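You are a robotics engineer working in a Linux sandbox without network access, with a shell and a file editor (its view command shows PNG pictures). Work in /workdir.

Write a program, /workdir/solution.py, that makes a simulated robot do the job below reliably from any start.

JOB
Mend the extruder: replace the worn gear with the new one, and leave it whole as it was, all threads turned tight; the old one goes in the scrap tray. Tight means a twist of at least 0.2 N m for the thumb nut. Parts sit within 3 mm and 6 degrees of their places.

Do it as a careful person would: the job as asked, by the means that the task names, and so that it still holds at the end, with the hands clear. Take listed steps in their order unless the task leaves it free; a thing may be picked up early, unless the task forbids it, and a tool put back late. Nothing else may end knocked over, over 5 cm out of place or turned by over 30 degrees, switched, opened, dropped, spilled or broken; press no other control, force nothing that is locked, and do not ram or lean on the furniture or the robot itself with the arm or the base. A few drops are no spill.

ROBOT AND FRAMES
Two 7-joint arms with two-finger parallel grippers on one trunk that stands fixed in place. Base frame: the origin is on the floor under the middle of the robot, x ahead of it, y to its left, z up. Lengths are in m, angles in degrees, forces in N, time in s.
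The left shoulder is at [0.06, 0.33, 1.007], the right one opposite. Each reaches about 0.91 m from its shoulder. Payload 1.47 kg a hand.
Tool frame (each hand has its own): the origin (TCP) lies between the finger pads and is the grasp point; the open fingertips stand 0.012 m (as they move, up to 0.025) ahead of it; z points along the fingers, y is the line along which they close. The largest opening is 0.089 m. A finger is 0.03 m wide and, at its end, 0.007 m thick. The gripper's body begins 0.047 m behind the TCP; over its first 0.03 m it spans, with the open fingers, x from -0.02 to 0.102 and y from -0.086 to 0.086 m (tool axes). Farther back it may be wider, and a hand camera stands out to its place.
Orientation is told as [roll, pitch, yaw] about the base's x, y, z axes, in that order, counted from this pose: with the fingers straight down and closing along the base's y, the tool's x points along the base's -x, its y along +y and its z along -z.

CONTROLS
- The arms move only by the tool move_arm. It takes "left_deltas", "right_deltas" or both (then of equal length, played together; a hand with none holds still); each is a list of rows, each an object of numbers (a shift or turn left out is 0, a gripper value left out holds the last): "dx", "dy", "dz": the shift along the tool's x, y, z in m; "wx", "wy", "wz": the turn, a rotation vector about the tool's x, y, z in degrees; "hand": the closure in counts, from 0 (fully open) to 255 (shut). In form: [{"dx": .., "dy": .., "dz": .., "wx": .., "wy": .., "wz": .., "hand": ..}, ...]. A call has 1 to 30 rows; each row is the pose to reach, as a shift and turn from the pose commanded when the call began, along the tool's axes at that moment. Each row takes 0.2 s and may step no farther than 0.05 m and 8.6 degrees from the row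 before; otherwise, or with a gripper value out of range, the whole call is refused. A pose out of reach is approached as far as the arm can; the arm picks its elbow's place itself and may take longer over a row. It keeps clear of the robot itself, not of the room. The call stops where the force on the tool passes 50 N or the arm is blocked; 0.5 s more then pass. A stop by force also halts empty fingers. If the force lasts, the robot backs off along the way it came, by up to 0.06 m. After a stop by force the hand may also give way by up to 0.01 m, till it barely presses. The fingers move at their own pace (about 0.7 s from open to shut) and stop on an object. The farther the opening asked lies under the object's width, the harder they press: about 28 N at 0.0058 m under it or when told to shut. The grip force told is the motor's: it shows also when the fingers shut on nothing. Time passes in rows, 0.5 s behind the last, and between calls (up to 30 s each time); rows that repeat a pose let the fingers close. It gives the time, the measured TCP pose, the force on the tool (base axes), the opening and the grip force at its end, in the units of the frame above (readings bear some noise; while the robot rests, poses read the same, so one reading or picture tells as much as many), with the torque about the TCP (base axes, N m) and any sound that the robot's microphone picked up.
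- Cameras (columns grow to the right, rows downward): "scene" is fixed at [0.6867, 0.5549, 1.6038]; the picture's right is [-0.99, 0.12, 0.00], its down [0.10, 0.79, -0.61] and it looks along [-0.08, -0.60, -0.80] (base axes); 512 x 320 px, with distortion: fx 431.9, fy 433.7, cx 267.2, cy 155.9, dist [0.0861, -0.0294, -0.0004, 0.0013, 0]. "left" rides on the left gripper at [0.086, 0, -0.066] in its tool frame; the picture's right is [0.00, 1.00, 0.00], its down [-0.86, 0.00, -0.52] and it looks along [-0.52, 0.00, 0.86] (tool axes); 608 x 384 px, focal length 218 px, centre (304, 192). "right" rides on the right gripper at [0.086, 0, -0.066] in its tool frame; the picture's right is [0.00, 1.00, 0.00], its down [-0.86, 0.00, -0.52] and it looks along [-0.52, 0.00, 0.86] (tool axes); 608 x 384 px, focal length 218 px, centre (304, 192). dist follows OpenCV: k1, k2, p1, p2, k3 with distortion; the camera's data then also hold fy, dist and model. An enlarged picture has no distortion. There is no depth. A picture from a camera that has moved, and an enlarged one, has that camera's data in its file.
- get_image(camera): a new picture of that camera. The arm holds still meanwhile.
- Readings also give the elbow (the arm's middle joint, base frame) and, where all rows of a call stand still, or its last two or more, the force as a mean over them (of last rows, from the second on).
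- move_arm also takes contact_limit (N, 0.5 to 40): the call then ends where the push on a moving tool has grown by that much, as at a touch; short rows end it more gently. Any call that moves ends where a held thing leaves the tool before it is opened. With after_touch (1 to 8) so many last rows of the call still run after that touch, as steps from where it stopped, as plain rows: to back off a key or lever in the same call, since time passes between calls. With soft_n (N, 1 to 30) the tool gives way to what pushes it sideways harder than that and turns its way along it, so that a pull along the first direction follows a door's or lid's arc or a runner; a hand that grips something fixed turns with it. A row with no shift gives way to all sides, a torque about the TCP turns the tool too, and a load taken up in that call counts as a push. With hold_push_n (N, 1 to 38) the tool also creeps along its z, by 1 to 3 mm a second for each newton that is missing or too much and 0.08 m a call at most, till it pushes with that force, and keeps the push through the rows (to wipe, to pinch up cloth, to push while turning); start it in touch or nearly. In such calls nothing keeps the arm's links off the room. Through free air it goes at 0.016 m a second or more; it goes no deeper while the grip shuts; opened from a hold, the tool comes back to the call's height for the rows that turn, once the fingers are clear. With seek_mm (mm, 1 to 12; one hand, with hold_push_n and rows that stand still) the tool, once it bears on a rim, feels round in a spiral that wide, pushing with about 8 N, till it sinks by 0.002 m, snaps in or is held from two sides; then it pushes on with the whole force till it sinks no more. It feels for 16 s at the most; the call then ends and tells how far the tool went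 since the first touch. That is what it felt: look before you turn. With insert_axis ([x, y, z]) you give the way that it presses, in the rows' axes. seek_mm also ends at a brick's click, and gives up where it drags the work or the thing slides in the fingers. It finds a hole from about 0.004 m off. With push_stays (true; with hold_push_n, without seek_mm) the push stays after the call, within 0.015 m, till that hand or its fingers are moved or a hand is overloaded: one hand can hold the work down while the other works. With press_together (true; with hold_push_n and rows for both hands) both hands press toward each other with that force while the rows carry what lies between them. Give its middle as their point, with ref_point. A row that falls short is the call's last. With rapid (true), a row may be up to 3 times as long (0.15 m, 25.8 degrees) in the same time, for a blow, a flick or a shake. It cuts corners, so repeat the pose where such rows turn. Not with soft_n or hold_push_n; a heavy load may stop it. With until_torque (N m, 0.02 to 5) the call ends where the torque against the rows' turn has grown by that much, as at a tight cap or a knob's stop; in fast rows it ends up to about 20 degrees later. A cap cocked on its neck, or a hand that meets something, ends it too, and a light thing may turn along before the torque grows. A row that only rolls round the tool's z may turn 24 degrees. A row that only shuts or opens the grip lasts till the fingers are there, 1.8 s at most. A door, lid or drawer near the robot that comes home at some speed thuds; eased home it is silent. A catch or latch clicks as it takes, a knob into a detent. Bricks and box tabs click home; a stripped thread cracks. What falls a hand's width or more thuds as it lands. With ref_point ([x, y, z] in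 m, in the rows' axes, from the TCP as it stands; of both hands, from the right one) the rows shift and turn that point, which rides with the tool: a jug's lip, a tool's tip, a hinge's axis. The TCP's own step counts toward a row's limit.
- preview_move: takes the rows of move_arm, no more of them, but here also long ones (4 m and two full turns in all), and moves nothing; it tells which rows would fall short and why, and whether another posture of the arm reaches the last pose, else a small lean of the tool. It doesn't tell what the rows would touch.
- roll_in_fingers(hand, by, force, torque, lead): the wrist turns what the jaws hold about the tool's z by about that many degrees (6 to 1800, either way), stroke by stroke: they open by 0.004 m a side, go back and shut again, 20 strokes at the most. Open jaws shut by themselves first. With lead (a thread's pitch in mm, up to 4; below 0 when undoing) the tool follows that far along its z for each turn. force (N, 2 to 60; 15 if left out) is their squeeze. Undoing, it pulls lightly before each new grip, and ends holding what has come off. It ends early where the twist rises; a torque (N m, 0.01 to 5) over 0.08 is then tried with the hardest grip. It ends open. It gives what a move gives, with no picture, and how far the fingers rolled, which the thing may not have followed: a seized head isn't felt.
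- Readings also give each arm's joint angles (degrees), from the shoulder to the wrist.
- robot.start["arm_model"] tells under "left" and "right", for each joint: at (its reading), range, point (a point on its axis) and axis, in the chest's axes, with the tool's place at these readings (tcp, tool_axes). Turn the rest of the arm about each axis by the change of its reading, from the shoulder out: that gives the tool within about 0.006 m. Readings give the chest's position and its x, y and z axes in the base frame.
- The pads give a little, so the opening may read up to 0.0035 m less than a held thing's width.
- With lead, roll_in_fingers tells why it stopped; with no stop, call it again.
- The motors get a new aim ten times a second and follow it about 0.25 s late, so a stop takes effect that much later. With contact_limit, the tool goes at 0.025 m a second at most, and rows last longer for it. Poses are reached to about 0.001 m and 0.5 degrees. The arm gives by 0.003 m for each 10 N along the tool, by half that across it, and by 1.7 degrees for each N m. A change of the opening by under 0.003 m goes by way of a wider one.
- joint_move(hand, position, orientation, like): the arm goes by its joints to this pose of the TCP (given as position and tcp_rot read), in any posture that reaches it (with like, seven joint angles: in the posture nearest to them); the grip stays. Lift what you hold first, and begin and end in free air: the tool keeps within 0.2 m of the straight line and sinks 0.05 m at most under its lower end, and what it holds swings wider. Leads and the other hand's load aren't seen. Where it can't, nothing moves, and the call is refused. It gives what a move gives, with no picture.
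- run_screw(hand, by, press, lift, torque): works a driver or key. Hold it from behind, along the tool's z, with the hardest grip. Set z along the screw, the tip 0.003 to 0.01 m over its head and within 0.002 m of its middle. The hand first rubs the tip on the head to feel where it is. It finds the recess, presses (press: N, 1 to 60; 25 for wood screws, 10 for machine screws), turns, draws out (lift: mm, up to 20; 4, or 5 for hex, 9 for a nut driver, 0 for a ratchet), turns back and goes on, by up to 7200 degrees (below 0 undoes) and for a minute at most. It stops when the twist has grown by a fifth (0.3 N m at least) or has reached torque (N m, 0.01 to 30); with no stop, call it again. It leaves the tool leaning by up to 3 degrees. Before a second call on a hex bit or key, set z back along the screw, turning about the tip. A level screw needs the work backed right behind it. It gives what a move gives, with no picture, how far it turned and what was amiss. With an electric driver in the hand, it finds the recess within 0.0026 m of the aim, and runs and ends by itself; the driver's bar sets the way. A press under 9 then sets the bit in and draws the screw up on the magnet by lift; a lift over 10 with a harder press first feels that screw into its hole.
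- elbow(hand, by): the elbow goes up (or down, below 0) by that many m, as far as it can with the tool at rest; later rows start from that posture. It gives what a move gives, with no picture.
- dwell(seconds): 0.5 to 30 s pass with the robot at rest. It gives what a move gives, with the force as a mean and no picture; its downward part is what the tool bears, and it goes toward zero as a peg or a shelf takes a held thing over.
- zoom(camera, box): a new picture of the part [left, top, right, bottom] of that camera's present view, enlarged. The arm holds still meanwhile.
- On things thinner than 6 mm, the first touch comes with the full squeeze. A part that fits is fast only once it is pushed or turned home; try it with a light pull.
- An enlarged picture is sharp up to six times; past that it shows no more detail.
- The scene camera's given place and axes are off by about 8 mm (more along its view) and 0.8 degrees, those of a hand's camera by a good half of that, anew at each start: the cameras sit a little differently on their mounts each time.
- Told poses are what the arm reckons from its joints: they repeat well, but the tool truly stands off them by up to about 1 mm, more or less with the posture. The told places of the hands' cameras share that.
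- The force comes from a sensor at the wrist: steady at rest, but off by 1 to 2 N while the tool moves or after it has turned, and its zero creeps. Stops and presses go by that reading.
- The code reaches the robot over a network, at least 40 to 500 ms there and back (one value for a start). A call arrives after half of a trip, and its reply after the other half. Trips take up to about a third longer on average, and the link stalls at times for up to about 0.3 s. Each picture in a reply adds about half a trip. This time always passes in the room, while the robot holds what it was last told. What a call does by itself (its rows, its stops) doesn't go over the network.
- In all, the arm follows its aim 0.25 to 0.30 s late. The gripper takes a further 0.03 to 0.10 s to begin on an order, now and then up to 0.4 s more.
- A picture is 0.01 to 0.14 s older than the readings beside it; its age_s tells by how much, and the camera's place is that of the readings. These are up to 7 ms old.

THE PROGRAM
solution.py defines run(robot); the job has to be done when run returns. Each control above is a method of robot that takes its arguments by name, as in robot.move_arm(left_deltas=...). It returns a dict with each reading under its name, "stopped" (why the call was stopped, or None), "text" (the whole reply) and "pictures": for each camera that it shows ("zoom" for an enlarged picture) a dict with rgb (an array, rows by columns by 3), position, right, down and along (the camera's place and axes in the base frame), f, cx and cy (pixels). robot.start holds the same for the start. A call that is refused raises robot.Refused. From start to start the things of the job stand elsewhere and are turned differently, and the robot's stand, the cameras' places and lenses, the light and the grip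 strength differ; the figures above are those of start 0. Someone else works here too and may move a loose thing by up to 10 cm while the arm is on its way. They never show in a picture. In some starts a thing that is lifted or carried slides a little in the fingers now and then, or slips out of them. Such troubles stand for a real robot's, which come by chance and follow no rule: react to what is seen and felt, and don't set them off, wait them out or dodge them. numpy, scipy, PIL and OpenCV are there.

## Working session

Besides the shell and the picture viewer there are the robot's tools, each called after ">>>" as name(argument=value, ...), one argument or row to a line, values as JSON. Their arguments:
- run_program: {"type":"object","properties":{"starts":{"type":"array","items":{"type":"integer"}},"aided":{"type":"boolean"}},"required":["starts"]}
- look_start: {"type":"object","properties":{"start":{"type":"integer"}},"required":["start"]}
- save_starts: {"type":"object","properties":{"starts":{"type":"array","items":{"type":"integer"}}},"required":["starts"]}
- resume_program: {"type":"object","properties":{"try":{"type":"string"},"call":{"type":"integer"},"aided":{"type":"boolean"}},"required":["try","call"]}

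Start 0 reads:
time: 0.0
left_position: [0.3956, 0.2398, 1.1087]
left_tcp_rot: [0.0, 0.0, 0.0]
left_contact_force: [0.0, 0.0, 0.0]
left_moment: [0.0, 0.0, 0.0]
left_finger_gap: 0.0888
left_grip_force: 0.1
left_joint angles: [68.3, -34.0, -37.1, 116.6, -19.7, 91.5, -144.4]
left_elbow: [0.042, 0.4622, 1.2729]
right_position: [0.3765, -0.107, 1.0814]
right_tcp_rot: [-0.1, -0.1, 0.0]
right_contact_force: [0.0, 0.0, 0.0]
right_moment: [0.0, 0.0, 0.0]
right_finger_gap: 0.0888
right_grip_force: 0.0
right_joint angles: [53.8, -18.5, -15.4, 116.1, -5.0, 81.7, -140.2]
right_elbow: [0.0452, -0.3742, 1.301]
chest position: [-0.0, 0.0001, 1.0071]
chest axes: [[1.0, -0.0002, 0.0], [0.0002, 1.0, 0.0], [0.0, 0.0, 1.0]]
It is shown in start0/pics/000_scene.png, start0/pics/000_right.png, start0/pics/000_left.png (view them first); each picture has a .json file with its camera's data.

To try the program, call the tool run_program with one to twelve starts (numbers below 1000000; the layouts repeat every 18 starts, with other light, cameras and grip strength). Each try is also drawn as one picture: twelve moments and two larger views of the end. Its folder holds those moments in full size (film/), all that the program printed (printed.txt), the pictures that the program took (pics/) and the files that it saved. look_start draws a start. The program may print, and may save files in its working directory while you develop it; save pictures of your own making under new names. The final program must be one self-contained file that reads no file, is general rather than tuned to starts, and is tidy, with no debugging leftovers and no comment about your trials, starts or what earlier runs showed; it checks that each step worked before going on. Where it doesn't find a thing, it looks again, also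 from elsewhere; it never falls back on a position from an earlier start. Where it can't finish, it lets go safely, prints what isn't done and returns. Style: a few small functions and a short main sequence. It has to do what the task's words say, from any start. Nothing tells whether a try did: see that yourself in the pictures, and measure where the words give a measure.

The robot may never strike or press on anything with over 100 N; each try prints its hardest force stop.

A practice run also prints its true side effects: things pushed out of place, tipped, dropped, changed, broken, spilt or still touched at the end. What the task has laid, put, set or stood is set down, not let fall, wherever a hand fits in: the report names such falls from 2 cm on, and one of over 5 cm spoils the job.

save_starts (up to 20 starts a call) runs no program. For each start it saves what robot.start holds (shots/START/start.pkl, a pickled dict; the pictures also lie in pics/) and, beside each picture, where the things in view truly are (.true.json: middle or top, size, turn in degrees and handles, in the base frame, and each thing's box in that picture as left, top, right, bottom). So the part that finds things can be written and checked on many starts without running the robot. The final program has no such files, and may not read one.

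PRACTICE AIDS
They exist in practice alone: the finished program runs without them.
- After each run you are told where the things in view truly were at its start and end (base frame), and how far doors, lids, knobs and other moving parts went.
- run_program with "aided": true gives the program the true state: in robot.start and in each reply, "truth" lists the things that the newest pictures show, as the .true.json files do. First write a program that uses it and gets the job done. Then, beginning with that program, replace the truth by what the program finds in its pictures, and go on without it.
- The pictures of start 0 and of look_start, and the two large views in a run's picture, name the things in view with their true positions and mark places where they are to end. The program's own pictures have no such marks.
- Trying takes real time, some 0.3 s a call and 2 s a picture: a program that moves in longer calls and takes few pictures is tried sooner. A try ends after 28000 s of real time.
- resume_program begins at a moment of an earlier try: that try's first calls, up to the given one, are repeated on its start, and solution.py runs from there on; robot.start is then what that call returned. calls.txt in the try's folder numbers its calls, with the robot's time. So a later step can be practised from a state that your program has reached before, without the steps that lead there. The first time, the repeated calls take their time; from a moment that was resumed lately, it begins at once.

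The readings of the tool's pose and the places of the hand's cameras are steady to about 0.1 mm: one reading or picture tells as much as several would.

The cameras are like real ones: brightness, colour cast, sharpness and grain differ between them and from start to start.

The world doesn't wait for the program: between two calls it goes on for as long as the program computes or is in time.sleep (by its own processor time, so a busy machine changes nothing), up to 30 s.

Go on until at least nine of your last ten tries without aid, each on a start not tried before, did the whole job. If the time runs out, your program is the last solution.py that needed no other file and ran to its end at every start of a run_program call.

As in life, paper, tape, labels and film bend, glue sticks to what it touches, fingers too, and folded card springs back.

```bash
cd /workdir; ls -laR . | head -50; cat start0/pics/*.json
```

```text
.:
total 16
drwxr-xr-x  4 agent agent 4096 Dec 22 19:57 .
drwxr-xr-x 22 root  root  4096 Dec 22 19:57 ..
drwxr-xr-x  2 agent agent 4096 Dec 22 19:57 pics
drwxr-xr-x  3 agent agent 4096 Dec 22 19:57 start0

./pics:
total 8
drwxr-xr-x 2 agent agent 4096 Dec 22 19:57 .
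drwxr-xr-x 4 agent agent 4096 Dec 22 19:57 ..

./start0:
total 12
drwxr-xr-x 3 agent agent 4096 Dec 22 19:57 .
drwxr-xr-x 4 agent agent 4096 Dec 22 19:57 ..
drwxr-xr-x 2 agent agent 4096 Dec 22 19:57 pics

./start0/pics:
total 876
drwxr-xr-x 2 agent agent   4096 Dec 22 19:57 .
drwxr-xr-x 3 agent agent   4096 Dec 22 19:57 ..
-rw-r--r-- 1 agent agent    193 Jan  1  1970 000_left.json
-rw-r--r-- 1 agent agent 328462 Jan  1  1970 000_left.png
-rw-r--r-- 1 agent agent    196 Jan  1  1970 000_right.json
-rw-r--r-- 1 agent agent 287150 Jan  1  1970 000_right.png
-rw-r--r-- 1 agent agent    275 Jan  1  1970 000_scene.json
-rw-r--r-- 1 agent agent 249897 Jan  1  1970 000_scene.png
{"position": [0.3099, 0.2401, 1.174], "right": [0.0006, 1.0, 0.0001], "down": [0.8554, -0.0006, 0.518], "along": [0.518, -0.0002, -0.8554], "f": 217.7, "cx": 304.0, "cy": 192.0, "age_s": 0.037}{"position": [0.2904, -0.1067, 1.1476], "right": [0.0005, 1.0, -0.0016], "down": [0.8551, 0.0003, 0.5185], "along": [0.5185, -0.0017, -0.8551], "f": 217.7, "cx": 304.0, "cy": 192.0, "age_s": 0.05}{"position": [0.6867, 0.5549, 1.6038], "right": [-0.9923, 0.1239, 0.0], "down": [0.0986, 0.7894, -0.6059], "along": [-0.0751, -0.6012, -0.7956], "f": 431.9, "cx": 267.2, "cy": 155.9, "fy": 433.7, "dist": [0.0861, -0.0294, -0.0004, 0.0013, 0], "model": "radial", "age_s": 0.1}
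```

View /workdir/start0/pics/000_scene.png

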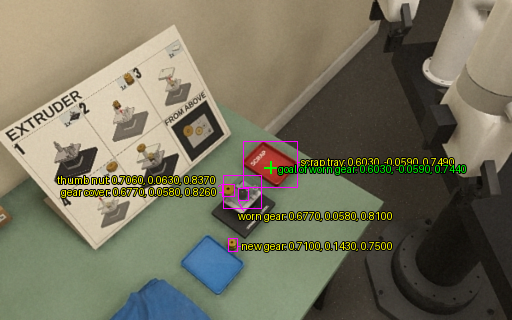

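View /workdir/start0/pics/000_right.png

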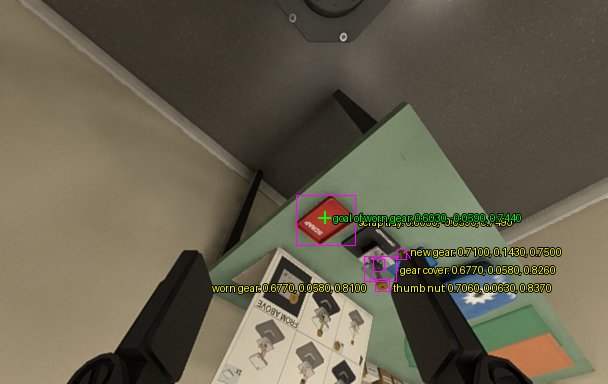

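View /workdir/start0/pics/000_left.png

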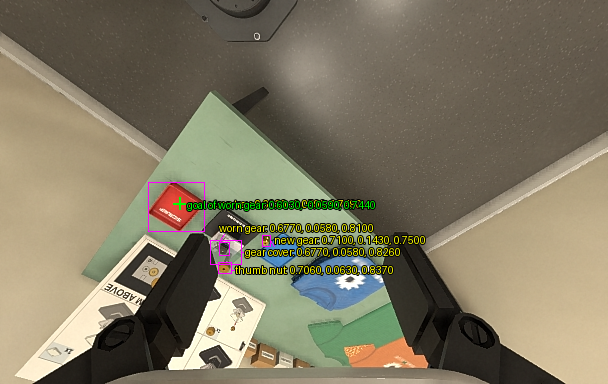

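>>> save_starts(
  starts=[0,1,2,3,4,5,6,7,8,9,10,11,12,13,14,15,16,17],
)

```text
shots/0: start.pkl, pics/000_scene.true.json, pics/000_right.true.json, pics/000_left.true.json
shots/1: start.pkl, pics/000_scene.true.json, pics/000_right.true.json, pics/000_left.true.json
shots/2: start.pkl, pics/000_scene.true.json, pics/000_right.true.json, pics/000_left.true.json
shots/3: start.pkl, pics/000_scene.true.json, pics/000_right.true.json, pics/000_left.true.json
shots/4: start.pkl, pics/000_scene.true.json, pics/000_right.true.json, pics/000_left.true.json
shots/5: start.pkl, pics/000_scene.true.json, pics/000_right.true.json, pics/000_left.true.json
shots/6: start.pkl, pics/000_scene.true.json, pics/000_right.true.json, pics/000_left.true.json
shots/7: start.pkl, pics/000_scene.true.json, pics/000_right.true.json, pics/000_left.true.json
shots/8: start.pkl, pics/000_scene.true.json, pics/000_right.true.json, pics/000_left.true.json
shots/9: start.pkl, pics/000_scene.true.json, pics/000_right.true.json, pics/000_left.true.json
shots/10: start.pkl, pics/000_scene.true.json, pics/000_right.true.json, pics/000_left.true.json
shots/11: start.pkl, pics/000_scene.true.json, pics/000_right.true.json, pics/000_left.true.json
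shots/12: start.pkl, pics/000_scene.true.json, pics/000_right.true.json, pics/000_left.true.json
shots/13: start.pkl, pics/000_scene.true.json, pics/000_right.true.json, pics/000_left.true.json
shots/14: start.pkl, pics/000_scene.true.json, pics/000_right.true.json, pics/000_left.true.json
shots/15: start.pkl, pics/000_scene.true.json, pics/000_right.true.json, pics/000_left.true.json
shots/16: start.pkl, pics/000_scene.true.json, pics/000_right.true.json, pics/000_left.true.json
shots/17: start.pkl, pics/000_scene.true.json, pics/000_right.true.json, pics/000_left.true.json
```

```bash
cd /workdir; ls -R shots | head -40; cat shots/0/pics/*.true.json; nproc; free -g; python3 -c "import cv2,scipy,numpy;print(cv2.__version__,scipy.__version__,numpy.__version__)"; pip list 2>/dev/null
```

```text
shots:
0
1
10
11
12
13
14
15
16
17
2
3
4
5
6
7
8
9

shots/0:
pics
start.pkl

shots/0/pics:
000_left.json
000_left.png
000_left.true.json
000_right.json
000_right.png
000_right.true.json
000_scene.json
000_scene.png
000_scene.true.json

shots/1:
pics
start.pkl

shots/1/pics:
{"time_s": 0.0, "things": [{"name": "new gear", "centre": [0.71, 0.143, 0.75], "size": [0.02, 0.02, 0.02], "yaw": 166.0, "tilt": 0, "foot_top_z": [0.74, 0.76], "box": [262, 235, 270, 246]}, {"name": "gear cover", "centre": [0.677, 0.058, 0.826], "size": [0.068, 0.052, 0.008], "yaw": -135.0, "tilt": 0, "foot_top_z": [0.822, 0.83], "box": [210, 240, 241, 264]}, {"name": "thumb nut", "centre": [0.706, 0.063, 0.837], "size": [0.026, 0.026, 0.014], "yaw": -135.0, "tilt": 0, "foot_top_z": [0.83, 0.844], "box": [218, 262, 231, 273]}, {"name": "worn gear", "centre": [0.677, 0.058, 0.81], "size": [0.02, 0.02, 0.02], "yaw": -135.0, "tilt": 0, "foot_top_z": [0.8, 0.82], "box": [219, 242, 229, 255]}, {"name": "scrap tray",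 "top": [0.603, -0.059, 0.744], "size": [0.074, 0.098], "yaw": -135.0}, {"name": "scrap tray", "centre": [0.603, -0.059, 0.749], "size": [0.085, 0.11, 0.018], "yaw": -135.0, "tilt": 0, "foot_top_z": [0.74, 0.758], "box": [148, 182, 204, 231]}]}{"time_s": 0.0, "things": [{"name": "new gear", "centre": [0.71, 0.143, 0.75], "size": [0.02, 0.02, 0.02], "yaw": 166.0, "tilt": 0, "foot_top_z": [0.74, 0.76], "box": [397, 249, 406, 259]}, {"name": "gear cover", "centre": [0.677, 0.058, 0.826], "size": [0.068, 0.052, 0.008], "yaw": -135.0, "tilt": 0, "foot_top_z": [0.822, 0.83], "box": [364, 256, 396, 281]}, {"name": "thumb nut", "centre": [0.706, 0.063, 0.837], "size": [0.026, 0.026, 0.014], "yaw": -135.0, "tilt": 0, "foot_top_z": [0.83, 0.844], "box": [375, 279, 389, 291]}, {"name": "worn gear", "centre": [0.677, 0.058, 0.81], "size": [0.02, 0.02, 0.02], "yaw": -135.0, "tilt": 0, "foot_top_z": [0.8, 0.82], "box": [373, 259, 384, 271]}, {"name": "scrap tray", "top": [0.603, -0.059, 0.744], "size": [0.074, 0.098], "yaw": -135.0}, {"name": "scrap tray", "centre": [0.603, -0.059, 0.749], "size": [0.085, 0.11, 0.018], "yaw": -135.0, "tilt": 0, "foot_top_z": [0.74, 0.758], "box": [296, 195, 355, 245]}]}{"time_s": 0.0, "things": [{"name": "new gear", "centre": [0.71, 0.143, 0.75], "size": [0.02, 0.02, 0.02], "yaw": 166.0, "tilt": 0, "foot_top_z": [0.74, 0.76], "box": [228, 238, 237, 251]}, {"name": "gear cover", "centre": [0.677, 0.058, 0.826], "size": [0.068, 0.052, 0.008], "yaw": -135.0, "tilt": 0, "foot_top_z": [0.822, 0.83], "box": [223, 175, 261, 208]}, {"name": "thumb nut", "centre": [0.706, 0.063, 0.837], "size": [0.026, 0.026, 0.014], "yaw": -135.0, "tilt": 0, "foot_top_z": [0.83, 0.844], "box": [222, 184, 234, 196]}, {"name": "worn gear", "centre": [0.677, 0.058, 0.81], "size":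 [0.02, 0.02, 0.02], "yaw": -135.0, "tilt": 0, "foot_top_z": [0.8, 0.82], "box": [238, 188, 248, 200]}, {"name": "scrap tray", "top": [0.603, -0.059, 0.744], "size": [0.074, 0.098], "yaw": -135.0}, {"name": "scrap tray", "centre": [0.603, -0.059, 0.749], "size": [0.085, 0.11, 0.018], "yaw": -135.0, "tilt": 0, "foot_top_z": [0.74, 0.758], "box": [243, 141, 297, 187]}]}2
               total        used        free      shared  buff/cache   available
Mem:               3           0           3           0           0           3
Swap:              0           0           0
4.12.0 1.16.1 2.3.5
```

```bash
cd /workdir; cat > sheet.py <<'E'
import sys
from PIL import Image, ImageDraw
def sheet(files,out,cols=3,scale=1.0,labels=None):
    ims=[Image.open(f).convert('RGB') for f in files]
    w=int(max(i.width for i in ims)*scale);h=int(max(i.height for i in ims)*scale)
    rows=(len(ims)+cols-1)//cols
    S=Image.new('RGB',(w*cols,h*rows))
    for k,i in enumerate(ims):
        i=i.resize((int(i.width*scale),int(i.height*scale)),Image.LANCZOS)
        ImageDraw.Draw(i).text((3,3),labels[k] if labels else files[k][-40:],fill=(255,255,0))
        S.paste(i,((k%cols)*w,(k//cols)*h))
    S.save(out)
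if __name__=='__main__':
    sheet(sys.argv[4:],sys.argv[1],int(sys.argv[2]),float(sys.argv[3]))
E
python3 sheet.py s1.png 3 1 shots/{0..8}/pics/000_scene.png; python3 sheet.py s2.png 3 1 shots/{9..17}/pics/000_scene.png
python3 - <<'E'
import pickle,json,glob
for s in range(18):
    d=pickle.load(open(f'shots/{s}/start.pkl','rb'))
    if s==0:
        for k,v in d.items():
            if k!='pictures': print(k,v)
    T={}
    for c in ['scene','left','right']:
        for t in json.load(open(f'shots/{s}/pics/000_{c}.true.json'))['things']:
            if 'centre' in t: T[t['name']]=t
    print(s,d['left_position'],d['right_position'],d['chest position'],d['pictures']['scene']['position'])
    for n,t in T.items(): print('    ',n,t['centre'],t['size'],t['yaw'],t['tilt'])
E
```

```text
stopped None
text time: 0.0
left_position: [0.3956, 0.2398, 1.1087]
left_tcp_rot: [0.0, 0.0, 0.0]
left_contact_force: [0.0, 0.0, 0.0]
left_moment: [0.0, 0.0, 0.0]
left_finger_gap: 0.0888
left_grip_force: 0.1
left_joint angles: [68.3, -34.0, -37.1, 116.6, -19.7, 91.5, -144.4]
left_elbow: [0.042, 0.4622, 1.2729]
right_position: [0.3765, -0.107, 1.0814]
right_tcp_rot: [-0.1, -0.1, 0.0]
right_contact_force: [0.0, 0.0, 0.0]
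right_moment: [0.0, 0.0, 0.0]
right_finger_gap: 0.0888
right_grip_force: 0.0
right_joint angles: [53.8, -18.5, -15.4, 116.1, -5.0, 81.7, -140.2]
right_elbow: [0.0452, -0.3742, 1.301]
chest position: [-0.0, 0.0001, 1.0071]
chest axes: [[1.0, -0.0002, 0.0], [0.0002, 1.0, 0.0], [0.0, 0.0, 1.0]]
time 0.0
left_position [0.3956, 0.2398, 1.1087]
left_tcp_rot [0.0, 0.0, 0.0]
left_contact_force [0.0, 0.0, 0.0]
left_moment [0.0, 0.0, 0.0]
left_finger_gap 0.0888
left_grip_force 0.1
left_joint angles [68.3, -34.0, -37.1, 116.6, -19.7, 91.5, -144.4]
left_elbow [0.042, 0.4622, 1.2729]
right_position [0.3765, -0.107, 1.0814]
right_tcp_rot [-0.1, -0.1, 0.0]
right_contact_force [0.0, 0.0, 0.0]
right_moment [0.0, 0.0, 0.0]
right_finger_gap 0.0888
right_grip_force 0.0
right_joint angles [53.8, -18.5, -15.4, 116.1, -5.0, 81.7, -140.2]
right_elbow [0.0452, -0.3742, 1.301]
chest position [-0.0, 0.0001, 1.0071]
chest axes [[1.0, -0.0002, 0.0], [0.0002, 1.0, 0.0], [0.0, 0.0, 1.0]]
arm_model {'left': {'at': [68.35, -33.95, -37.15, 116.62, -19.73, 91.49, -144.37], 'range': [[-175.0, 175.0], [-116.0, 118.0], [-175.0, 175.0], [-3.0, 181.0], [-175.0, 175.0], [-95.0, 178.0], [-175.0, 175.0]], 'point': [[0.06, 0.33, 0.0], [0.06, 0.33, 0.0], [-0.0004, 0.4821, 0.243], [0.0419, 0.4615, 0.2664], [0.3338, 0.2843, 0.3484], [0.3338, 0.2843, 0.3484], [0.3956, 0.24, 0.2514]], 'axis': [[0.0, 0.0, -1.0], [0.9294, 0.369, 0.0], [0.2061, -0.5191, -0.8295], [0.556, 0.7597, -0.3373], [-0.8122, 0.5828, -0.0263], [0.583, 0.8125, 0.0002], [-0.0004, 0.0, 1.0]], 'slides': [False, False, False, False, False, False, False], 'tcp': [0.3956, 0.24, 0.1016], 'tool_axes': [[-1.0, 0.0006, -0.0004], [0.0006, 1.0, 0.0], [0.0004, 0.0, -1.0]]}, 'right': {'at': [53.76, -18.46, -15.42, 116.13, -4.98, 81.74, -140.15], 'range': [[-175.0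, 175.0], [-116.0, 118.0], [-175.0, 175.0], [-3.0, 181.0], [-175.0, 175.0], [-95.0, 178.0], [-175.0, 175.0]], 'point': [[0.06, -0.33, 0.0], [0.06, -0.33, 0.0], [0.0052, -0.4048, 0.2779], [0.0448, -0.3743, 0.294], [0.318, -0.1554, 0.3212], [0.318, -0.1554, 0.3212], [0.3765, -0.1068, 0.2241]], 'axis': [[0.0, 0.0, 1.0], [-0.8065, 0.5912, 0.0], [-0.1872, -0.2553, 0.9486], [-0.6284, 0.7734, 0.0842], [0.7603, 0.6334, -0.1437], [-0.6403, 0.7681, -0.0018], [0.0011, -0.0014, -1.0]], 'slides': [False, False, False, False, False, False, False], 'tcp': [0.3766, -0.107, 0.0744], 'tool_axes': [[-1.0, 0.0006, -0.0011], [0.0006, 1.0, -0.0014], [0.0011, -0.0014, -1.0]]}}
0 [0.3956, 0.2398, 1.1087] [0.3765, -0.107, 1.0814] [-0.0, 0.0001, 1.0071] [0.6867 0.5549 1.6038]
     new gear [0.71, 0.143, 0.75] [0.02, 0.02, 0.02] 166.0 0
     gear cover [0.677, 0.058, 0.826] [0.068, 0.052, 0.008] -135.0 0
     thumb nut [0.706, 0.063, 0.837] [0.026, 0.026, 0.014] -135.0 0
     worn gear [0.677, 0.058, 0.81] [0.02, 0.02, 0.02] -135.0 0
     scrap tray [0.603, -0.059, 0.749] [0.085, 0.11, 0.018] -135.0 0
1 [0.4077, 0.2183, 1.0848] [0.3583, -0.157, 1.0994] [-0.0, 0.0001, 1.0068] [0.7576 0.5638 1.5002]
     new gear [0.721, 0.015, 0.75] [0.02, 0.02, 0.02] 121.0 0
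     gear cover [0.571, 0.023, 0.826] [0.068, 0.052, 0.008] -135.0 0
     thumb nut [0.6, 0.028, 0.837] [0.026, 0.026, 0.014] -135.0 0
     worn gear [0.571, 0.023, 0.81] [0.02, 0.02, 0.02] -135.0 0
     scrap tray [0.497, -0.094, 0.749] [0.085, 0.11, 0.018] -135.0 0
     extruder [0.571, 0.023, 0.788] [0.11, 0.1, 0.096] -135.0 0
2 [0.4129, 0.2091, 1.02] [0.4317, -0.1665, 1.0173] [0.0001, 0.0001, 1.0069] [0.8396 0.7749 1.7372]
     new gear [0.709, -0.049, 0.75] [0.02, 0.02, 0.02] -84.0 0
     gear cover [0.607, 0.058, 0.826] [0.068, 0.052, 0.008] -135.0 0
     thumb nut [0.636, 0.063, 0.837] [0.026, 0.026, 0.014] -135.0 0
     worn gear [0.607, 0.058, 0.81] [0.02, 0.02, 0.02] -135.0 0
     scrap tray [0.532, -0.059, 0.749] [0.085, 0.11, 0.018] -135.0 0
     extruder [0.607, 0.058, 0.788] [0.11, 0.1, 0.096] -135.0 0
     spares tray [0.723, 0.132, 0.745] [0.085, 0.11, 0.01] -135.0 0
     extruder leaflet [0.82, -0.147, 0.873] [0.42, 0.193, 0.265] -136.0 0
3 [0.4103, 0.2148, 1.0993] [0.4126, -0.2097, 1.0924] [-0.0001, -0.0, 1.007] [0.7174 0.6662 1.3521]
     new gear [0.762, 0.076, 0.754] [0.02, 0.02, 0.02] 39.0 0
     gear cover [0.642, 0.022, 0.826] [0.068, 0.052, 0.008] -135.0 0
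     thumb nut [0.671, 0.027, 0.837] [0.026, 0.026, 0.014] -135.0 0
     worn gear [0.642, 0.022, 0.81] [0.02, 0.02, 0.02] -135.0 0
     scrap tray [0.568, -0.094, 0.749] [0.085, 0.11, 0.018] -135.0 0
4 [0.4498, 0.3026, 1.0457] [0.4522, -0.0976, 1.0174] [-0.0, -0.0001, 1.0069] [0.6124 0.7132 1.3925]
     new gear [0.587, 0.177, 0.75] [0.02, 0.02, 0.02] -71.0 0
     gear cover [0.607, 0.058, 0.826] [0.068, 0.052, 0.008] -135.0 0
     thumb nut [0.636, 0.063, 0.837] [0.026, 0.026, 0.014] -135.0 0
     worn gear [0.607, 0.058, 0.81] [0.02, 0.02, 0.02] -135.0 0
     scrap tray [0.532, -0.059, 0.749] [0.085, 0.11, 0.018] -135.0 0
     extruder [0.607, 0.058, 0.788] [0.11, 0.1, 0.096] -135.0 0
     extruder leaflet [0.795, -0.082, 0.873] [0.42, 0.193, 0.265] -128.0 0
     folded blue t-shirt [0.787, 0.345, 0.771] [0.215, 0.244, 0.021] -134.0 0
     spares tray [0.723, 0.132, 0.745] [0.085, 0.11, 0.01] -135.0 0
5 [0.3817, 0.0882, 1.0918] [0.4276, -0.1753, 1.009] [-0.0001, 0.0, 1.0071] [0.68   0.5297 1.4854]
     new gear [0.671, 0.066, 0.754] [0.02, 0.02, 0.02] 93.0 0
     gear cover [0.642, -0.048, 0.826] [0.068, 0.052, 0.008] -135.0 0
     thumb nut [0.671, -0.043, 0.837] [0.026, 0.026, 0.014] -135.0 0
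     worn gear [0.642, -0.048, 0.81] [0.02, 0.02, 0.02] -135.0 0
     scrap tray [0.568, -0.165, 0.749] [0.085, 0.11, 0.018] -135.0 0
     extruder [0.642, -0.048, 0.788] [0.11, 0.1, 0.096] -135.0 0
6 [0.4356, 0.1556, 1.0056] [0.3631, -0.1463, 1.0931] [-0.0001, 0.0, 1.0072] [0.7829 0.4763 1.4791]
     new gear [0.635, 0.111, 0.754] [0.02, 0.02, 0.02] 148.0 0
     gear cover [0.571, -0.048, 0.826] [0.068, 0.052, 0.008] -135.0 0
     thumb nut [0.6, -0.043, 0.837] [0.026, 0.026, 0.014] -135.0 0
     worn gear [0.571, -0.048, 0.81] [0.02, 0.02, 0.02] -135.0 0
     spares tray [0.639, 0.067, 0.745] [0.085, 0.11, 0.01] -138.0 0
     extruder [0.571, -0.048, 0.788] [0.11, 0.1, 0.096] -135.0 0
     scrap tray [0.497, -0.165, 0.749] [0.085, 0.11, 0.018] -135.0 0
     folded blue t-shirt [0.761, 0.236, 0.75] [0.215, 0.244, 0.021] -136.0 0
7 [0.3469, 0.1823, 1.1043] [0.3832, -0.0815, 1.0867] [-0.0, 0.0, 1.0071] [ 0.1996 -0.5553  1.2958]
     new gear [0.522, 0.076, 0.75] [0.02, 0.02, 0.02] 84.0 0
     gear cover [0.438, 0.07, 0.826] [0.068, 0.052, 0.008] -90.0 0
     thumb nut [0.455, 0.094, 0.837] [0.026, 0.026, 0.014] -90.0 0
     worn gear [0.438, 0.07, 0.81] [0.02, 0.02, 0.02] -90.0 0
     scrap tray [0.468, -0.065, 0.749] [0.085, 0.11, 0.018] -90.0 0
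     extruder [0.438, 0.07, 0.788] [0.11, 0.1, 0.096] -90.0 0
     spares tray [0.468, 0.205, 0.745] [0.085, 0.11, 0.01] -90.0 0
     folded blue t-shirt [0.371, 0.405, 0.75] [0.215, 0.244, 0.021] -91.0 0
     extruder leaflet [0.705, 0.086, 0.873] [0.42, 0.193, 0.265] -78.0 0
8 [0.4311, 0.1687, 1.0064] [0.3706, -0.1264, 1.0815] [0.0002, 0.0002, 1.007] [0.9059 0.9444 1.5691]
     new gear [0.613, 0.13, 0.75] [0.02, 0.02, 0.02] -24.0 0
     gear cover [0.642, 0.022, 0.826] [0.068, 0.052, 0.008] -135.0 0
     thumb nut [0.671, 0.027, 0.837] [0.026, 0.026, 0.014] -135.0 0
     worn gear [0.642, 0.022, 0.81] [0.02, 0.02, 0.02] -135.0 0
     extruder [0.642, 0.022, 0.788] [0.11, 0.1, 0.096] -135.0 0
     scrap tray [0.568, -0.094, 0.749] [0.085, 0.11, 0.018] -135.0 0
     spares tray [0.759, 0.097, 0.745] [0.085, 0.11, 0.01] -135.0 0
9 [0.4447, 0.1272, 1.0297] [0.4236, -0.1865, 1.0455] [0.0002, -0.0001, 1.007] [0.8098 0.5337 1.4879]
     new gear [0.392, 0.019, 0.75] [0.02, 0.02, 0.02] -80.0 0
     gear cover [0.536, -0.013, 0.826] [0.068, 0.052, 0.008] -135.0 0
     thumb nut [0.565, -0.008, 0.837] [0.026, 0.026, 0.014] -135.0 0
     worn gear [0.536, -0.013, 0.81] [0.02, 0.02, 0.02] -135.0 0
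     scrap tray [0.462, -0.129, 0.749] [0.085, 0.11, 0.018] -135.0 0
     extruder [0.536, -0.013, 0.788] [0.11, 0.1, 0.096] -135.0 0
     spares tray [0.653, 0.061, 0.745] [0.085, 0.11, 0.01] -135.0 0
     extruder leaflet [0.742, -0.148, 0.873] [0.42, 0.193, 0.265] -141.0 0
     folded blue t-shirt [0.726, 0.271, 0.75] [0.215, 0.244, 0.021] -136.0 0
10 [0.3405, 0.1949, 1.1089] [0.4539, -0.0907, 1.0477] [-0.0, -0.0001, 1.007] [0.2214 0.6782 1.307 ]
     new gear [0.532, 0.074, 0.75] [0.02, 0.02, 0.02] -103.0 0
     gear cover [0.438, 0.07, 0.826] [0.068, 0.052, 0.008] -90.0 0
     thumb nut [0.455, 0.094, 0.837] [0.026, 0.026, 0.014] -90.0 0
     worn gear [0.438, 0.07, 0.81] [0.02, 0.02, 0.02] -90.0 0
     scrap tray [0.468, -0.065, 0.749] [0.085, 0.11, 0.018] -90.0 0
     extruder [0.438, 0.07, 0.788] [0.11, 0.1, 0.096] -90.0 0
     spares tray [0.468, 0.205, 0.745] [0.085, 0.11, 0.01] -90.0 0
     extruder leaflet [0.727, 0.096, 0.873] [0.42, 0.193, 0.265] -86.0 0
     folded blue t-shirt [0.371, 0.405, 0.75] [0.215, 0.244, 0.021] -91.0 0
11 [0.4081, 0.2184, 1.0597] [0.4131, -0.2084, 1.0411] [0.0001, -0.0002, 1.0071] [0.6616 0.6701 1.8124]
     new gear [0.742, 0.056, 0.75] [0.02, 0.02, 0.02] 73.0 0
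     gear cover [0.571, 0.023, 0.826] [0.068, 0.052, 0.008] -135.0 0
     thumb nut [0.6, 0.027, 0.837] [0.026, 0.026, 0.014] -135.0 0
     worn gear [0.571, 0.023, 0.81] [0.02, 0.02, 0.02] -135.0 0
     scrap tray [0.497, -0.094, 0.749] [0.085, 0.11, 0.018] -135.0 0
     extruder [0.571, 0.023, 0.788] [0.11, 0.1, 0.096] -135.0 0
     extruder leaflet [0.758, -0.131, 0.873] [0.42, 0.193, 0.265] -130.0 0
     spares tray [0.688, 0.097, 0.745] [0.085, 0.11, 0.01] -135.0 0
12 [0.4284, 0.1764, 1.0041] [0.3722, -0.1224, 1.0911] [-0.0, 0.0, 1.0069] [0.4497 0.7317 1.3247]
     new gear [0.427, 0.138, 0.754] [0.02, 0.02, 0.02] 90.0 0
     gear cover [0.488, 0.02, 0.826] [0.068, 0.052, 0.008] -90.0 0
     thumb nut [0.505, 0.044, 0.837] [0.026, 0.026, 0.014] -90.0 0
     worn gear [0.488, 0.02, 0.81] [0.02, 0.02, 0.02] -90.0 0
     spares tray [0.452, 0.156, 0.745] [0.085, 0.11, 0.01] -81.0 0
     folded blue t-shirt [0.421, 0.355, 0.75] [0.215, 0.244, 0.021] -91.0 0
     extruder [0.488, 0.02, 0.788] [0.11, 0.1, 0.096] -90.0 0
     extruder leaflet [0.743, 0.077, 0.873] [0.42, 0.193, 0.265] -103.0 0
     scrap tray [0.518, -0.115, 0.749] [0.085, 0.11, 0.018] -90.0 0
13 [0.3745, 0.1143, 1.088] [0.3569, -0.1621, 1.1067] [0.0002, -0.0002, 1.0069] [0.7462 0.6405 1.3958]
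     new gear [0.581, 0.157, 0.754] [0.02, 0.02, 0.02] 149.0 0
     gear cover [0.536, -0.013, 0.826] [0.068, 0.052, 0.008] -135.0 0
     thumb nut [0.565, -0.008, 0.837] [0.026, 0.026, 0.014] -135.0 0
     worn gear [0.536, -0.013, 0.81] [0.02, 0.02, 0.02] -135.0 0
     scrap tray [0.462, -0.129, 0.749] [0.085, 0.11, 0.018] -135.0 0
     extruder [0.536, -0.013, 0.788] [0.11, 0.1, 0.096] -135.0 0
     spares tray [0.603, 0.13, 0.745] [0.085, 0.11, 0.01] -139.0 0
14 [0.3855, 0.0675, 1.0726] [0.3901, -0.2489, 1.0628] [-0.0001, 0.0001, 1.0069] [0.718  0.6027 1.339 ]
     new gear [0.732, -0.023, 0.75] [0.02, 0.02, 0.02] -3.0 0
     gear cover [0.536, -0.084, 0.826] [0.068, 0.052, 0.008] -135.0 0
     thumb nut [0.565, -0.079, 0.837] [0.026, 0.026, 0.014] -135.0 0
     worn gear [0.536, -0.084, 0.81] [0.02, 0.02, 0.02] -135.0 0
     scrap tray [0.462, -0.2, 0.749] [0.085, 0.11, 0.018] -135.0 0
     extruder [0.536, -0.084, 0.788] [0.11, 0.1, 0.096] -135.0 0
     spares tray [0.653, -0.009, 0.745] [0.085, 0.11, 0.01] -135.0 0
15 [0.3587, 0.1568, 1.0858] [0.4204, -0.1937, 1.0866] [0.0001, -0.0, 1.007] [0.7142 0.4948 1.5966]
     new gear [0.741, -0.014, 0.75] [0.02, 0.02, 0.02] 69.0 0
     gear cover [0.642, 0.022, 0.826] [0.068, 0.052, 0.008] -135.0 0
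     thumb nut [0.671, 0.027, 0.837] [0.026, 0.026, 0.014] -135.0 0
     worn gear [0.642, 0.022, 0.81] [0.02, 0.02, 0.02] -135.0 0
     scrap tray [0.568, -0.094, 0.749] [0.085, 0.11, 0.018] -135.0 0
     extruder [0.642, 0.022, 0.788] [0.11, 0.1, 0.096] -135.0 0
16 [0.4219, 0.1904, 1.0307] [0.444, -0.2294, 1.0298] [-0.0002, 0.0001, 1.007] [0.5155 0.6209 1.3535]
     new gear [0.666, 0.021, 0.754] [0.02, 0.02, 0.02] -130.0 0
     gear cover [0.536, -0.013, 0.826] [0.068, 0.052, 0.008] -135.0 0
     thumb nut [0.565, -0.008, 0.837] [0.026, 0.026, 0.014] -135.0 0
     worn gear [0.536, -0.013, 0.81] [0.02, 0.02, 0.02] -135.0 0
     scrap tray [0.462, -0.129, 0.749] [0.085, 0.11, 0.018] -135.0 0
     extruder [0.536, -0.013, 0.788] [0.11, 0.1, 0.096] -135.0 0
     extruder leaflet [0.754, -0.168, 0.873] [0.42, 0.193, 0.265] -130.0 0
     spares tray [0.65, 0.061, 0.745] [0.085, 0.11, 0.01] -145.0 0
     folded blue t-shirt [0.726, 0.271, 0.75] [0.215, 0.244, 0.021] -136.0 0
17 [0.4531, 0.2502, 0.9995] [0.418, -0.1981, 1.0776] [-0.0, 0.0, 1.007] [0.6168 0.5419 1.4483]
     new gear [0.617, 0.16, 0.75] [0.02, 0.02, 0.02] -20.0 0
     gear cover [0.571, 0.023, 0.826] [0.068, 0.052, 0.008] -135.0 0
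     thumb nut [0.6, 0.027, 0.837] [0.026, 0.026, 0.014] -135.0 0
     worn gear [0.571, 0.023, 0.81] [0.02, 0.02, 0.02] -135.0 0
     extruder [0.571, 0.023, 0.788] [0.11, 0.1, 0.096] -135.0 0
     scrap tray [0.497, -0.094, 0.749] [0.085, 0.11, 0.018] -135.0 0
     spares tray [0.688, 0.097, 0.745] [0.085, 0.11, 0.01] -135.0 0
     folded blue t-shirt [0.761, 0.306, 0.75] [0.215, 0.244, 0.021] -136.0 0
     extruder leaflet [0.764, -0.145, 0.873] [0.42, 0.193, 0.265] -119.0 0
```

View /workdir/s1.png

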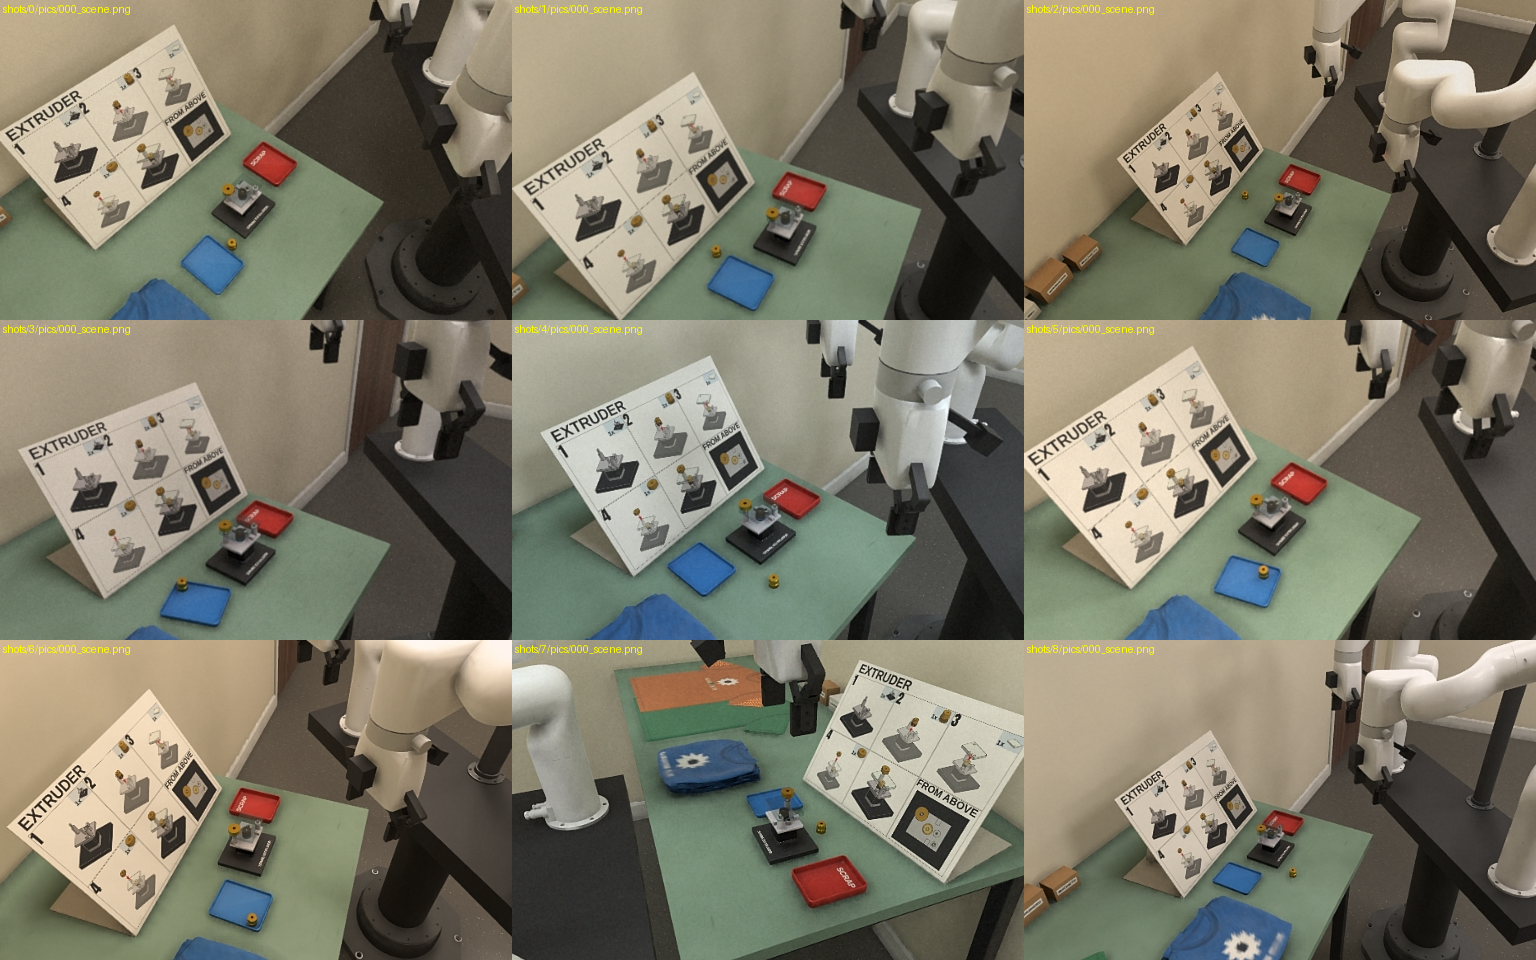

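View /workdir/s2.png

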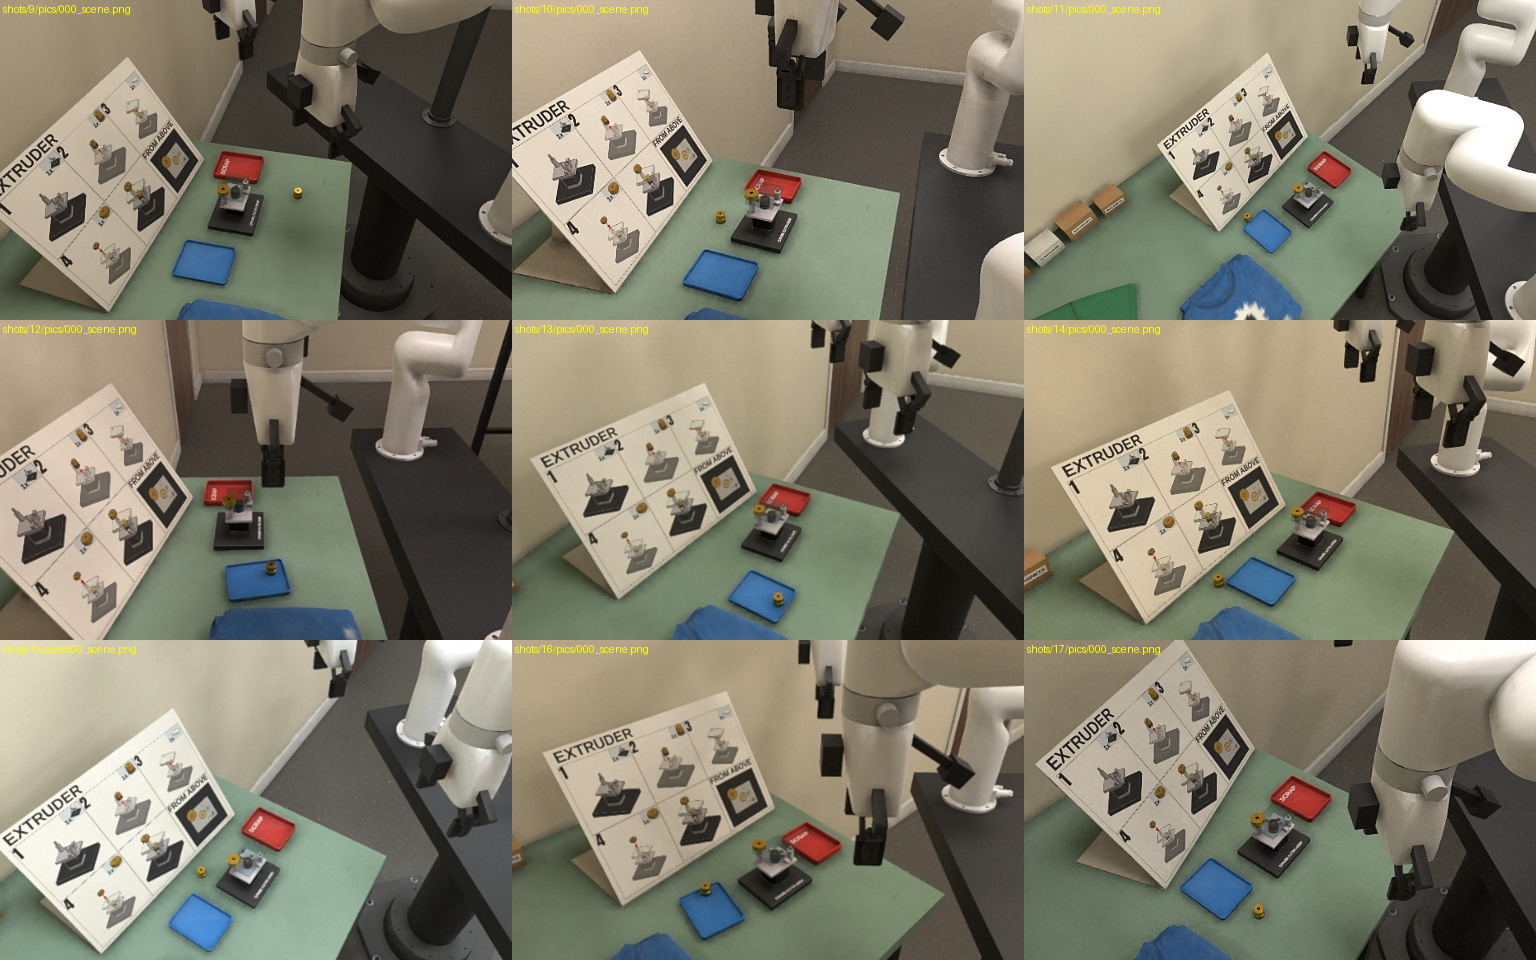

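```bash
cd /workdir; cat > base.py <<'E'
import numpy as np, cv2, pickle
from scipy.spatial.transform import Rotation as Rot
DOWN=np.diag([-1.,1,-1])
def rot(rpy): return Rot.from_euler('xyz',rpy,degrees=True).as_matrix()@DOWN
class Arm:
    def __init__(s,robot,side):
        s.robot=robot; s.side=side; s.take(robot.start); s.p=s.pos.copy(); s.R=rot(s.last[side+'_tcp_rot'])
    def take(s,r):
        s.last=r; k=s.side+'_'
        s.pos=np.array(r[k+'position']); s.force=np.array(r[k+'contact_force']); s.gap=r[k+'finger_gap']; s.rpy=r[k+'tcp_rot']; s.moment=np.array(r[k+'moment'])
        return r
    def sync(s):
        s.p=s.pos.copy(); s.R=rot(s.rpy)
    def go(s,p=None,R=None,hand=None,step=0.04,turn=8,hold=0,**kw):
        p=s.p if p is None else np.array(p,float); R=s.R if R is None else R
        while True:
            d=s.R.T@(p-s.p); w=Rot.from_matrix(s.R.T@R).as_rotvec(degrees=True)
            n=max(1,int(np.ceil(max(np.linalg.norm(d)/step,np.linalg.norm(w)/turn))))
            m=min(n,30-hold)
            rows=[dict(zip(['dx','dy','dz','wx','wy','wz'],map(float,np.r_[d,w]*min(i,m)/n))) for i in range(1,m+1+hold)]
            if hand is not None:
                for r in rows: r['hand']=hand
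            r=s.take(s.robot.move_arm(**{s.side+'_deltas':rows},**kw))
            if r['stopped']:
                print('stopped',r['stopped']); s.sync(); return r
            s.p=s.p+s.R@d*m/n; s.R=s.R@Rot.from_rotvec(w*m/n,degrees=True).as_matrix()
            if m==n: return r
def proj(c,P):
    d=np.asarray(P,float)-c['position']
    x=d@c['right']/(d@c['along']); y=d@c['down']/(d@c['along'])
    return np.stack([c['cx']+c['f']*x,c['cy']+c.get('fy',c['f'])*y],-1)
def truth(r):
    return {t['name']:t for t in r['truth'] if 'centre' in t}
E
cat > m.py <<'E'
def zoom(robot,cam,c,P,half):
    u,v=proj(c,P); 
    return robot.zoom(camera=cam,box=[int(u-half*1.58),int(v-half),int(u+half*1.58),int(v+half)])
def run(robot):
    print(robot.start['truth'])
    T=truth(robot.start); E=np.array(T['gear cover']['centre'])
    sc=robot.start['pictures']['scene']
    for b in ([0,90,130,190],[80,60,200,160],[130,30,240,130],[50,150,170,250],[110,110,240,200]):
        r=robot.zoom(camera='scene',box=b)
    r=zoom(robot,'scene',sc,E-[0,0,0.02],30)
    print(r['text']); print({k:v for k,v in r['pictures']['zoom'].items() if k!='rgb'}, r['pictures']['zoom']['rgb'].shape)
    a=Arm(robot,'left')
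    for yaw,pitch,off in [(-45,0,[0,0,0.06]),(0,0,[0,0,0.06]),(-90,0,[0,0,0.06]),(-45,20,[0.03,-0.03,0.05]),(-45,-30,[-0.05,0.05,0.02])]:
        r=a.go(E+off+[0,0,0.05],rot([0,pitch,yaw]))
        r=a.go(E+off)
        print(r['text'], list(r['pictures']))
        r=robot.get_image(camera='left'); c=r['pictures']['left']
        r=zoom(robot,'left',c,E-[0,0,0.01],60)
E
cat base.py m.py > solution.py
```

```text
(no output)
```

>>> run_program(
  starts=[0],
  aided=true,
)

```text
start 0: the program ran to its end; ended at 23 s after 26 calls; force stops 0; side effects: none; picture: runs/002_start0/film.png
truly, at the start (base frame, m): new gear middle [0.71, 0.143, 0.75], turned 166.0 degrees; gear cover middle [0.677, 0.058, 0.826], turned -135.0 degrees; thumb nut middle [0.706, 0.063, 0.837], turned -135.0 degrees; worn gear middle [0.677, 0.058, 0.81], turned -135.0 degrees; scrap tray top [0.603, -0.059, 0.744], turned -135.0 degrees; scrap tray middle [0.603, -0.059, 0.749], turned -135.0 degrees
truly, at the end (base frame, m): new gear middle [0.71, 0.143, 0.75], turned 166.0 degrees; gear cover middle [0.677, 0.058, 0.826], turned -135.0 degrees; thumb nut middle [0.706, 0.063, 0.837], turned -135.0 degrees; worn gear middle [0.677, 0.058, 0.81], turned -135.0 degrees; scrap tray top [0.603, -0.059, 0.744], turned -135.0 degrees; extruder middle [0.677, 0.058, 0.788], turned -135.0 degrees; spares tray middle [0.753, 0.179, 0.745], turned -135.0 degrees; scrap tray middle [0.603, -0.059, 0.749], turned -135.0 degrees; folded blue t-shirt middle [0.858, 0.345, 0.771], turned -134.0 degrees; folded blue t-shirt middle [0.867, 0.342, 0.75], turned -136.0 degrees; extruder leaflet middle [0.909, -0.097, 0.873], turned -137.0 degrees
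[0.0, 0.0, 1.0]] []
time: 15.3
left_position: [0.6713, 0.0617, 0.8643]
left_tcp_rot: [0.3, 0.0, -45.5]
left_contact_force: [0.0, -0.2, -0.1]
left_moment: [0.02, 0.01, -0.02]
left_finger_gap: 0.0888
left_grip_force: 0.0
left_joint angles: [168.6, -84.7, -79.9, 62.8, -90.1, 101.4, -173.7]
left_elbow: [0.355, 0.3369, 1.043]
right_position: [0.3764, -0.107, 1.0815]
right_tcp_rot: [-0.1, -0.1, 0.0]
right_contact_force: [0.2, 0.2, 0.1]
right_moment: [-0.03, 0.03, 0.0]
right_finger_gap: 0.0888
right_grip_force: 0.1
right_joint angles: [53.7, -18.5, -15.4, 116.2, -5.0, 81.7, -140.1]
right_elbow: [0.0452, -0.3742, 1.301]
left joints allow a turn about the tool's z of: [0.0, -350.0]
chest position: [-0.0, 0.0001, 1.0071]
chest axes: [[1.0, 0.0, 0.0], [0.0, 1.0, 0.0], [0.0, 0.0, 1.0]] []
time: 17.8
left_position: [0.6811, 0.0607, 0.8614]
left_tcp_rot: [-1.2, 3.5, -37.0]
left_contact_force: [-0.3, -0.6, 0.2]
left_moment: [0.07, -0.04, -0.02]
left_finger_gap: 0.0888
left_grip_force: 0.2
left_joint angles: [175.9, -79.8, -89.2, 49.2, -81.0, 100.4, -171.2]
left_elbow: [0.351, 0.2981, 1.0591]
left hand out of reach, approached as far as the arm can: row 1 (row 1: joint 1 at its end (1 is at the shoulder); short by 0.014 m and 0.0 degrees)
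right_position: [0.3765, -0.107, 1.0814]
right_tcp_rot: [-0.1, -0.1, 0.0]
right_contact_force: [-0.1, 0.1, 0.4]
right_moment: [0.0, -0.02, 0.01]
right_finger_gap: 0.0888
right_grip_force: 0.1
right_joint angles: [53.7, -18.5, -15.4, 116.1, -5.0, 81.7, -140.1]
right_elbow: [0.0452, -0.3742, 1.301]
left joints allow a turn about the tool's z of: [0.0, -340.0]
chest position: [-0.0, -0.0, 1.0071]
chest axes: [[1.0, 0.0, -0.0001], [0.0, 1.0, 0.0001], [0.0001, -0.0001, 1.0]] []
time: 22.3
left_position: [0.6006, 0.1216, 0.7998]
left_tcp_rot: [-1.7, -46.7, -35.4]
left_contact_force: [-0.8, 0.2, -0.1]
left_moment: [-0.04, -0.09, 0.03]
left_finger_gap: 0.0888
left_grip_force: 0.1
left_joint angles: [117.0, -95.1, -100.4, 126.0, -127.6, 44.3, -139.4]
left_elbow: [0.238, 0.566, 0.9721]
right_position: [0.3765, -0.1069, 1.0813]
right_tcp_rot: [-0.1, -0.1, -0.1]
right_contact_force: [0.3, 0.3, 0.2]
right_moment: [-0.03, 0.06, 0.01]
right_finger_gap: 0.0888
right_grip_force: 0.1
right_joint angles: [53.7, -18.4, -15.4, 116.1, -5.0, 81.7, -140.2]
right_elbow: [0.0452, -0.3742, 1.301]
left joints allow a turn about the tool's z of: [130.0, -320.0]
chest position: [-0.0, 0.0001, 1.0071]
chest axes: [[1.0, 0.0, 0.0], [0.0, 1.0, 0.0], [0.0, 0.0, 1.0]] []
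```

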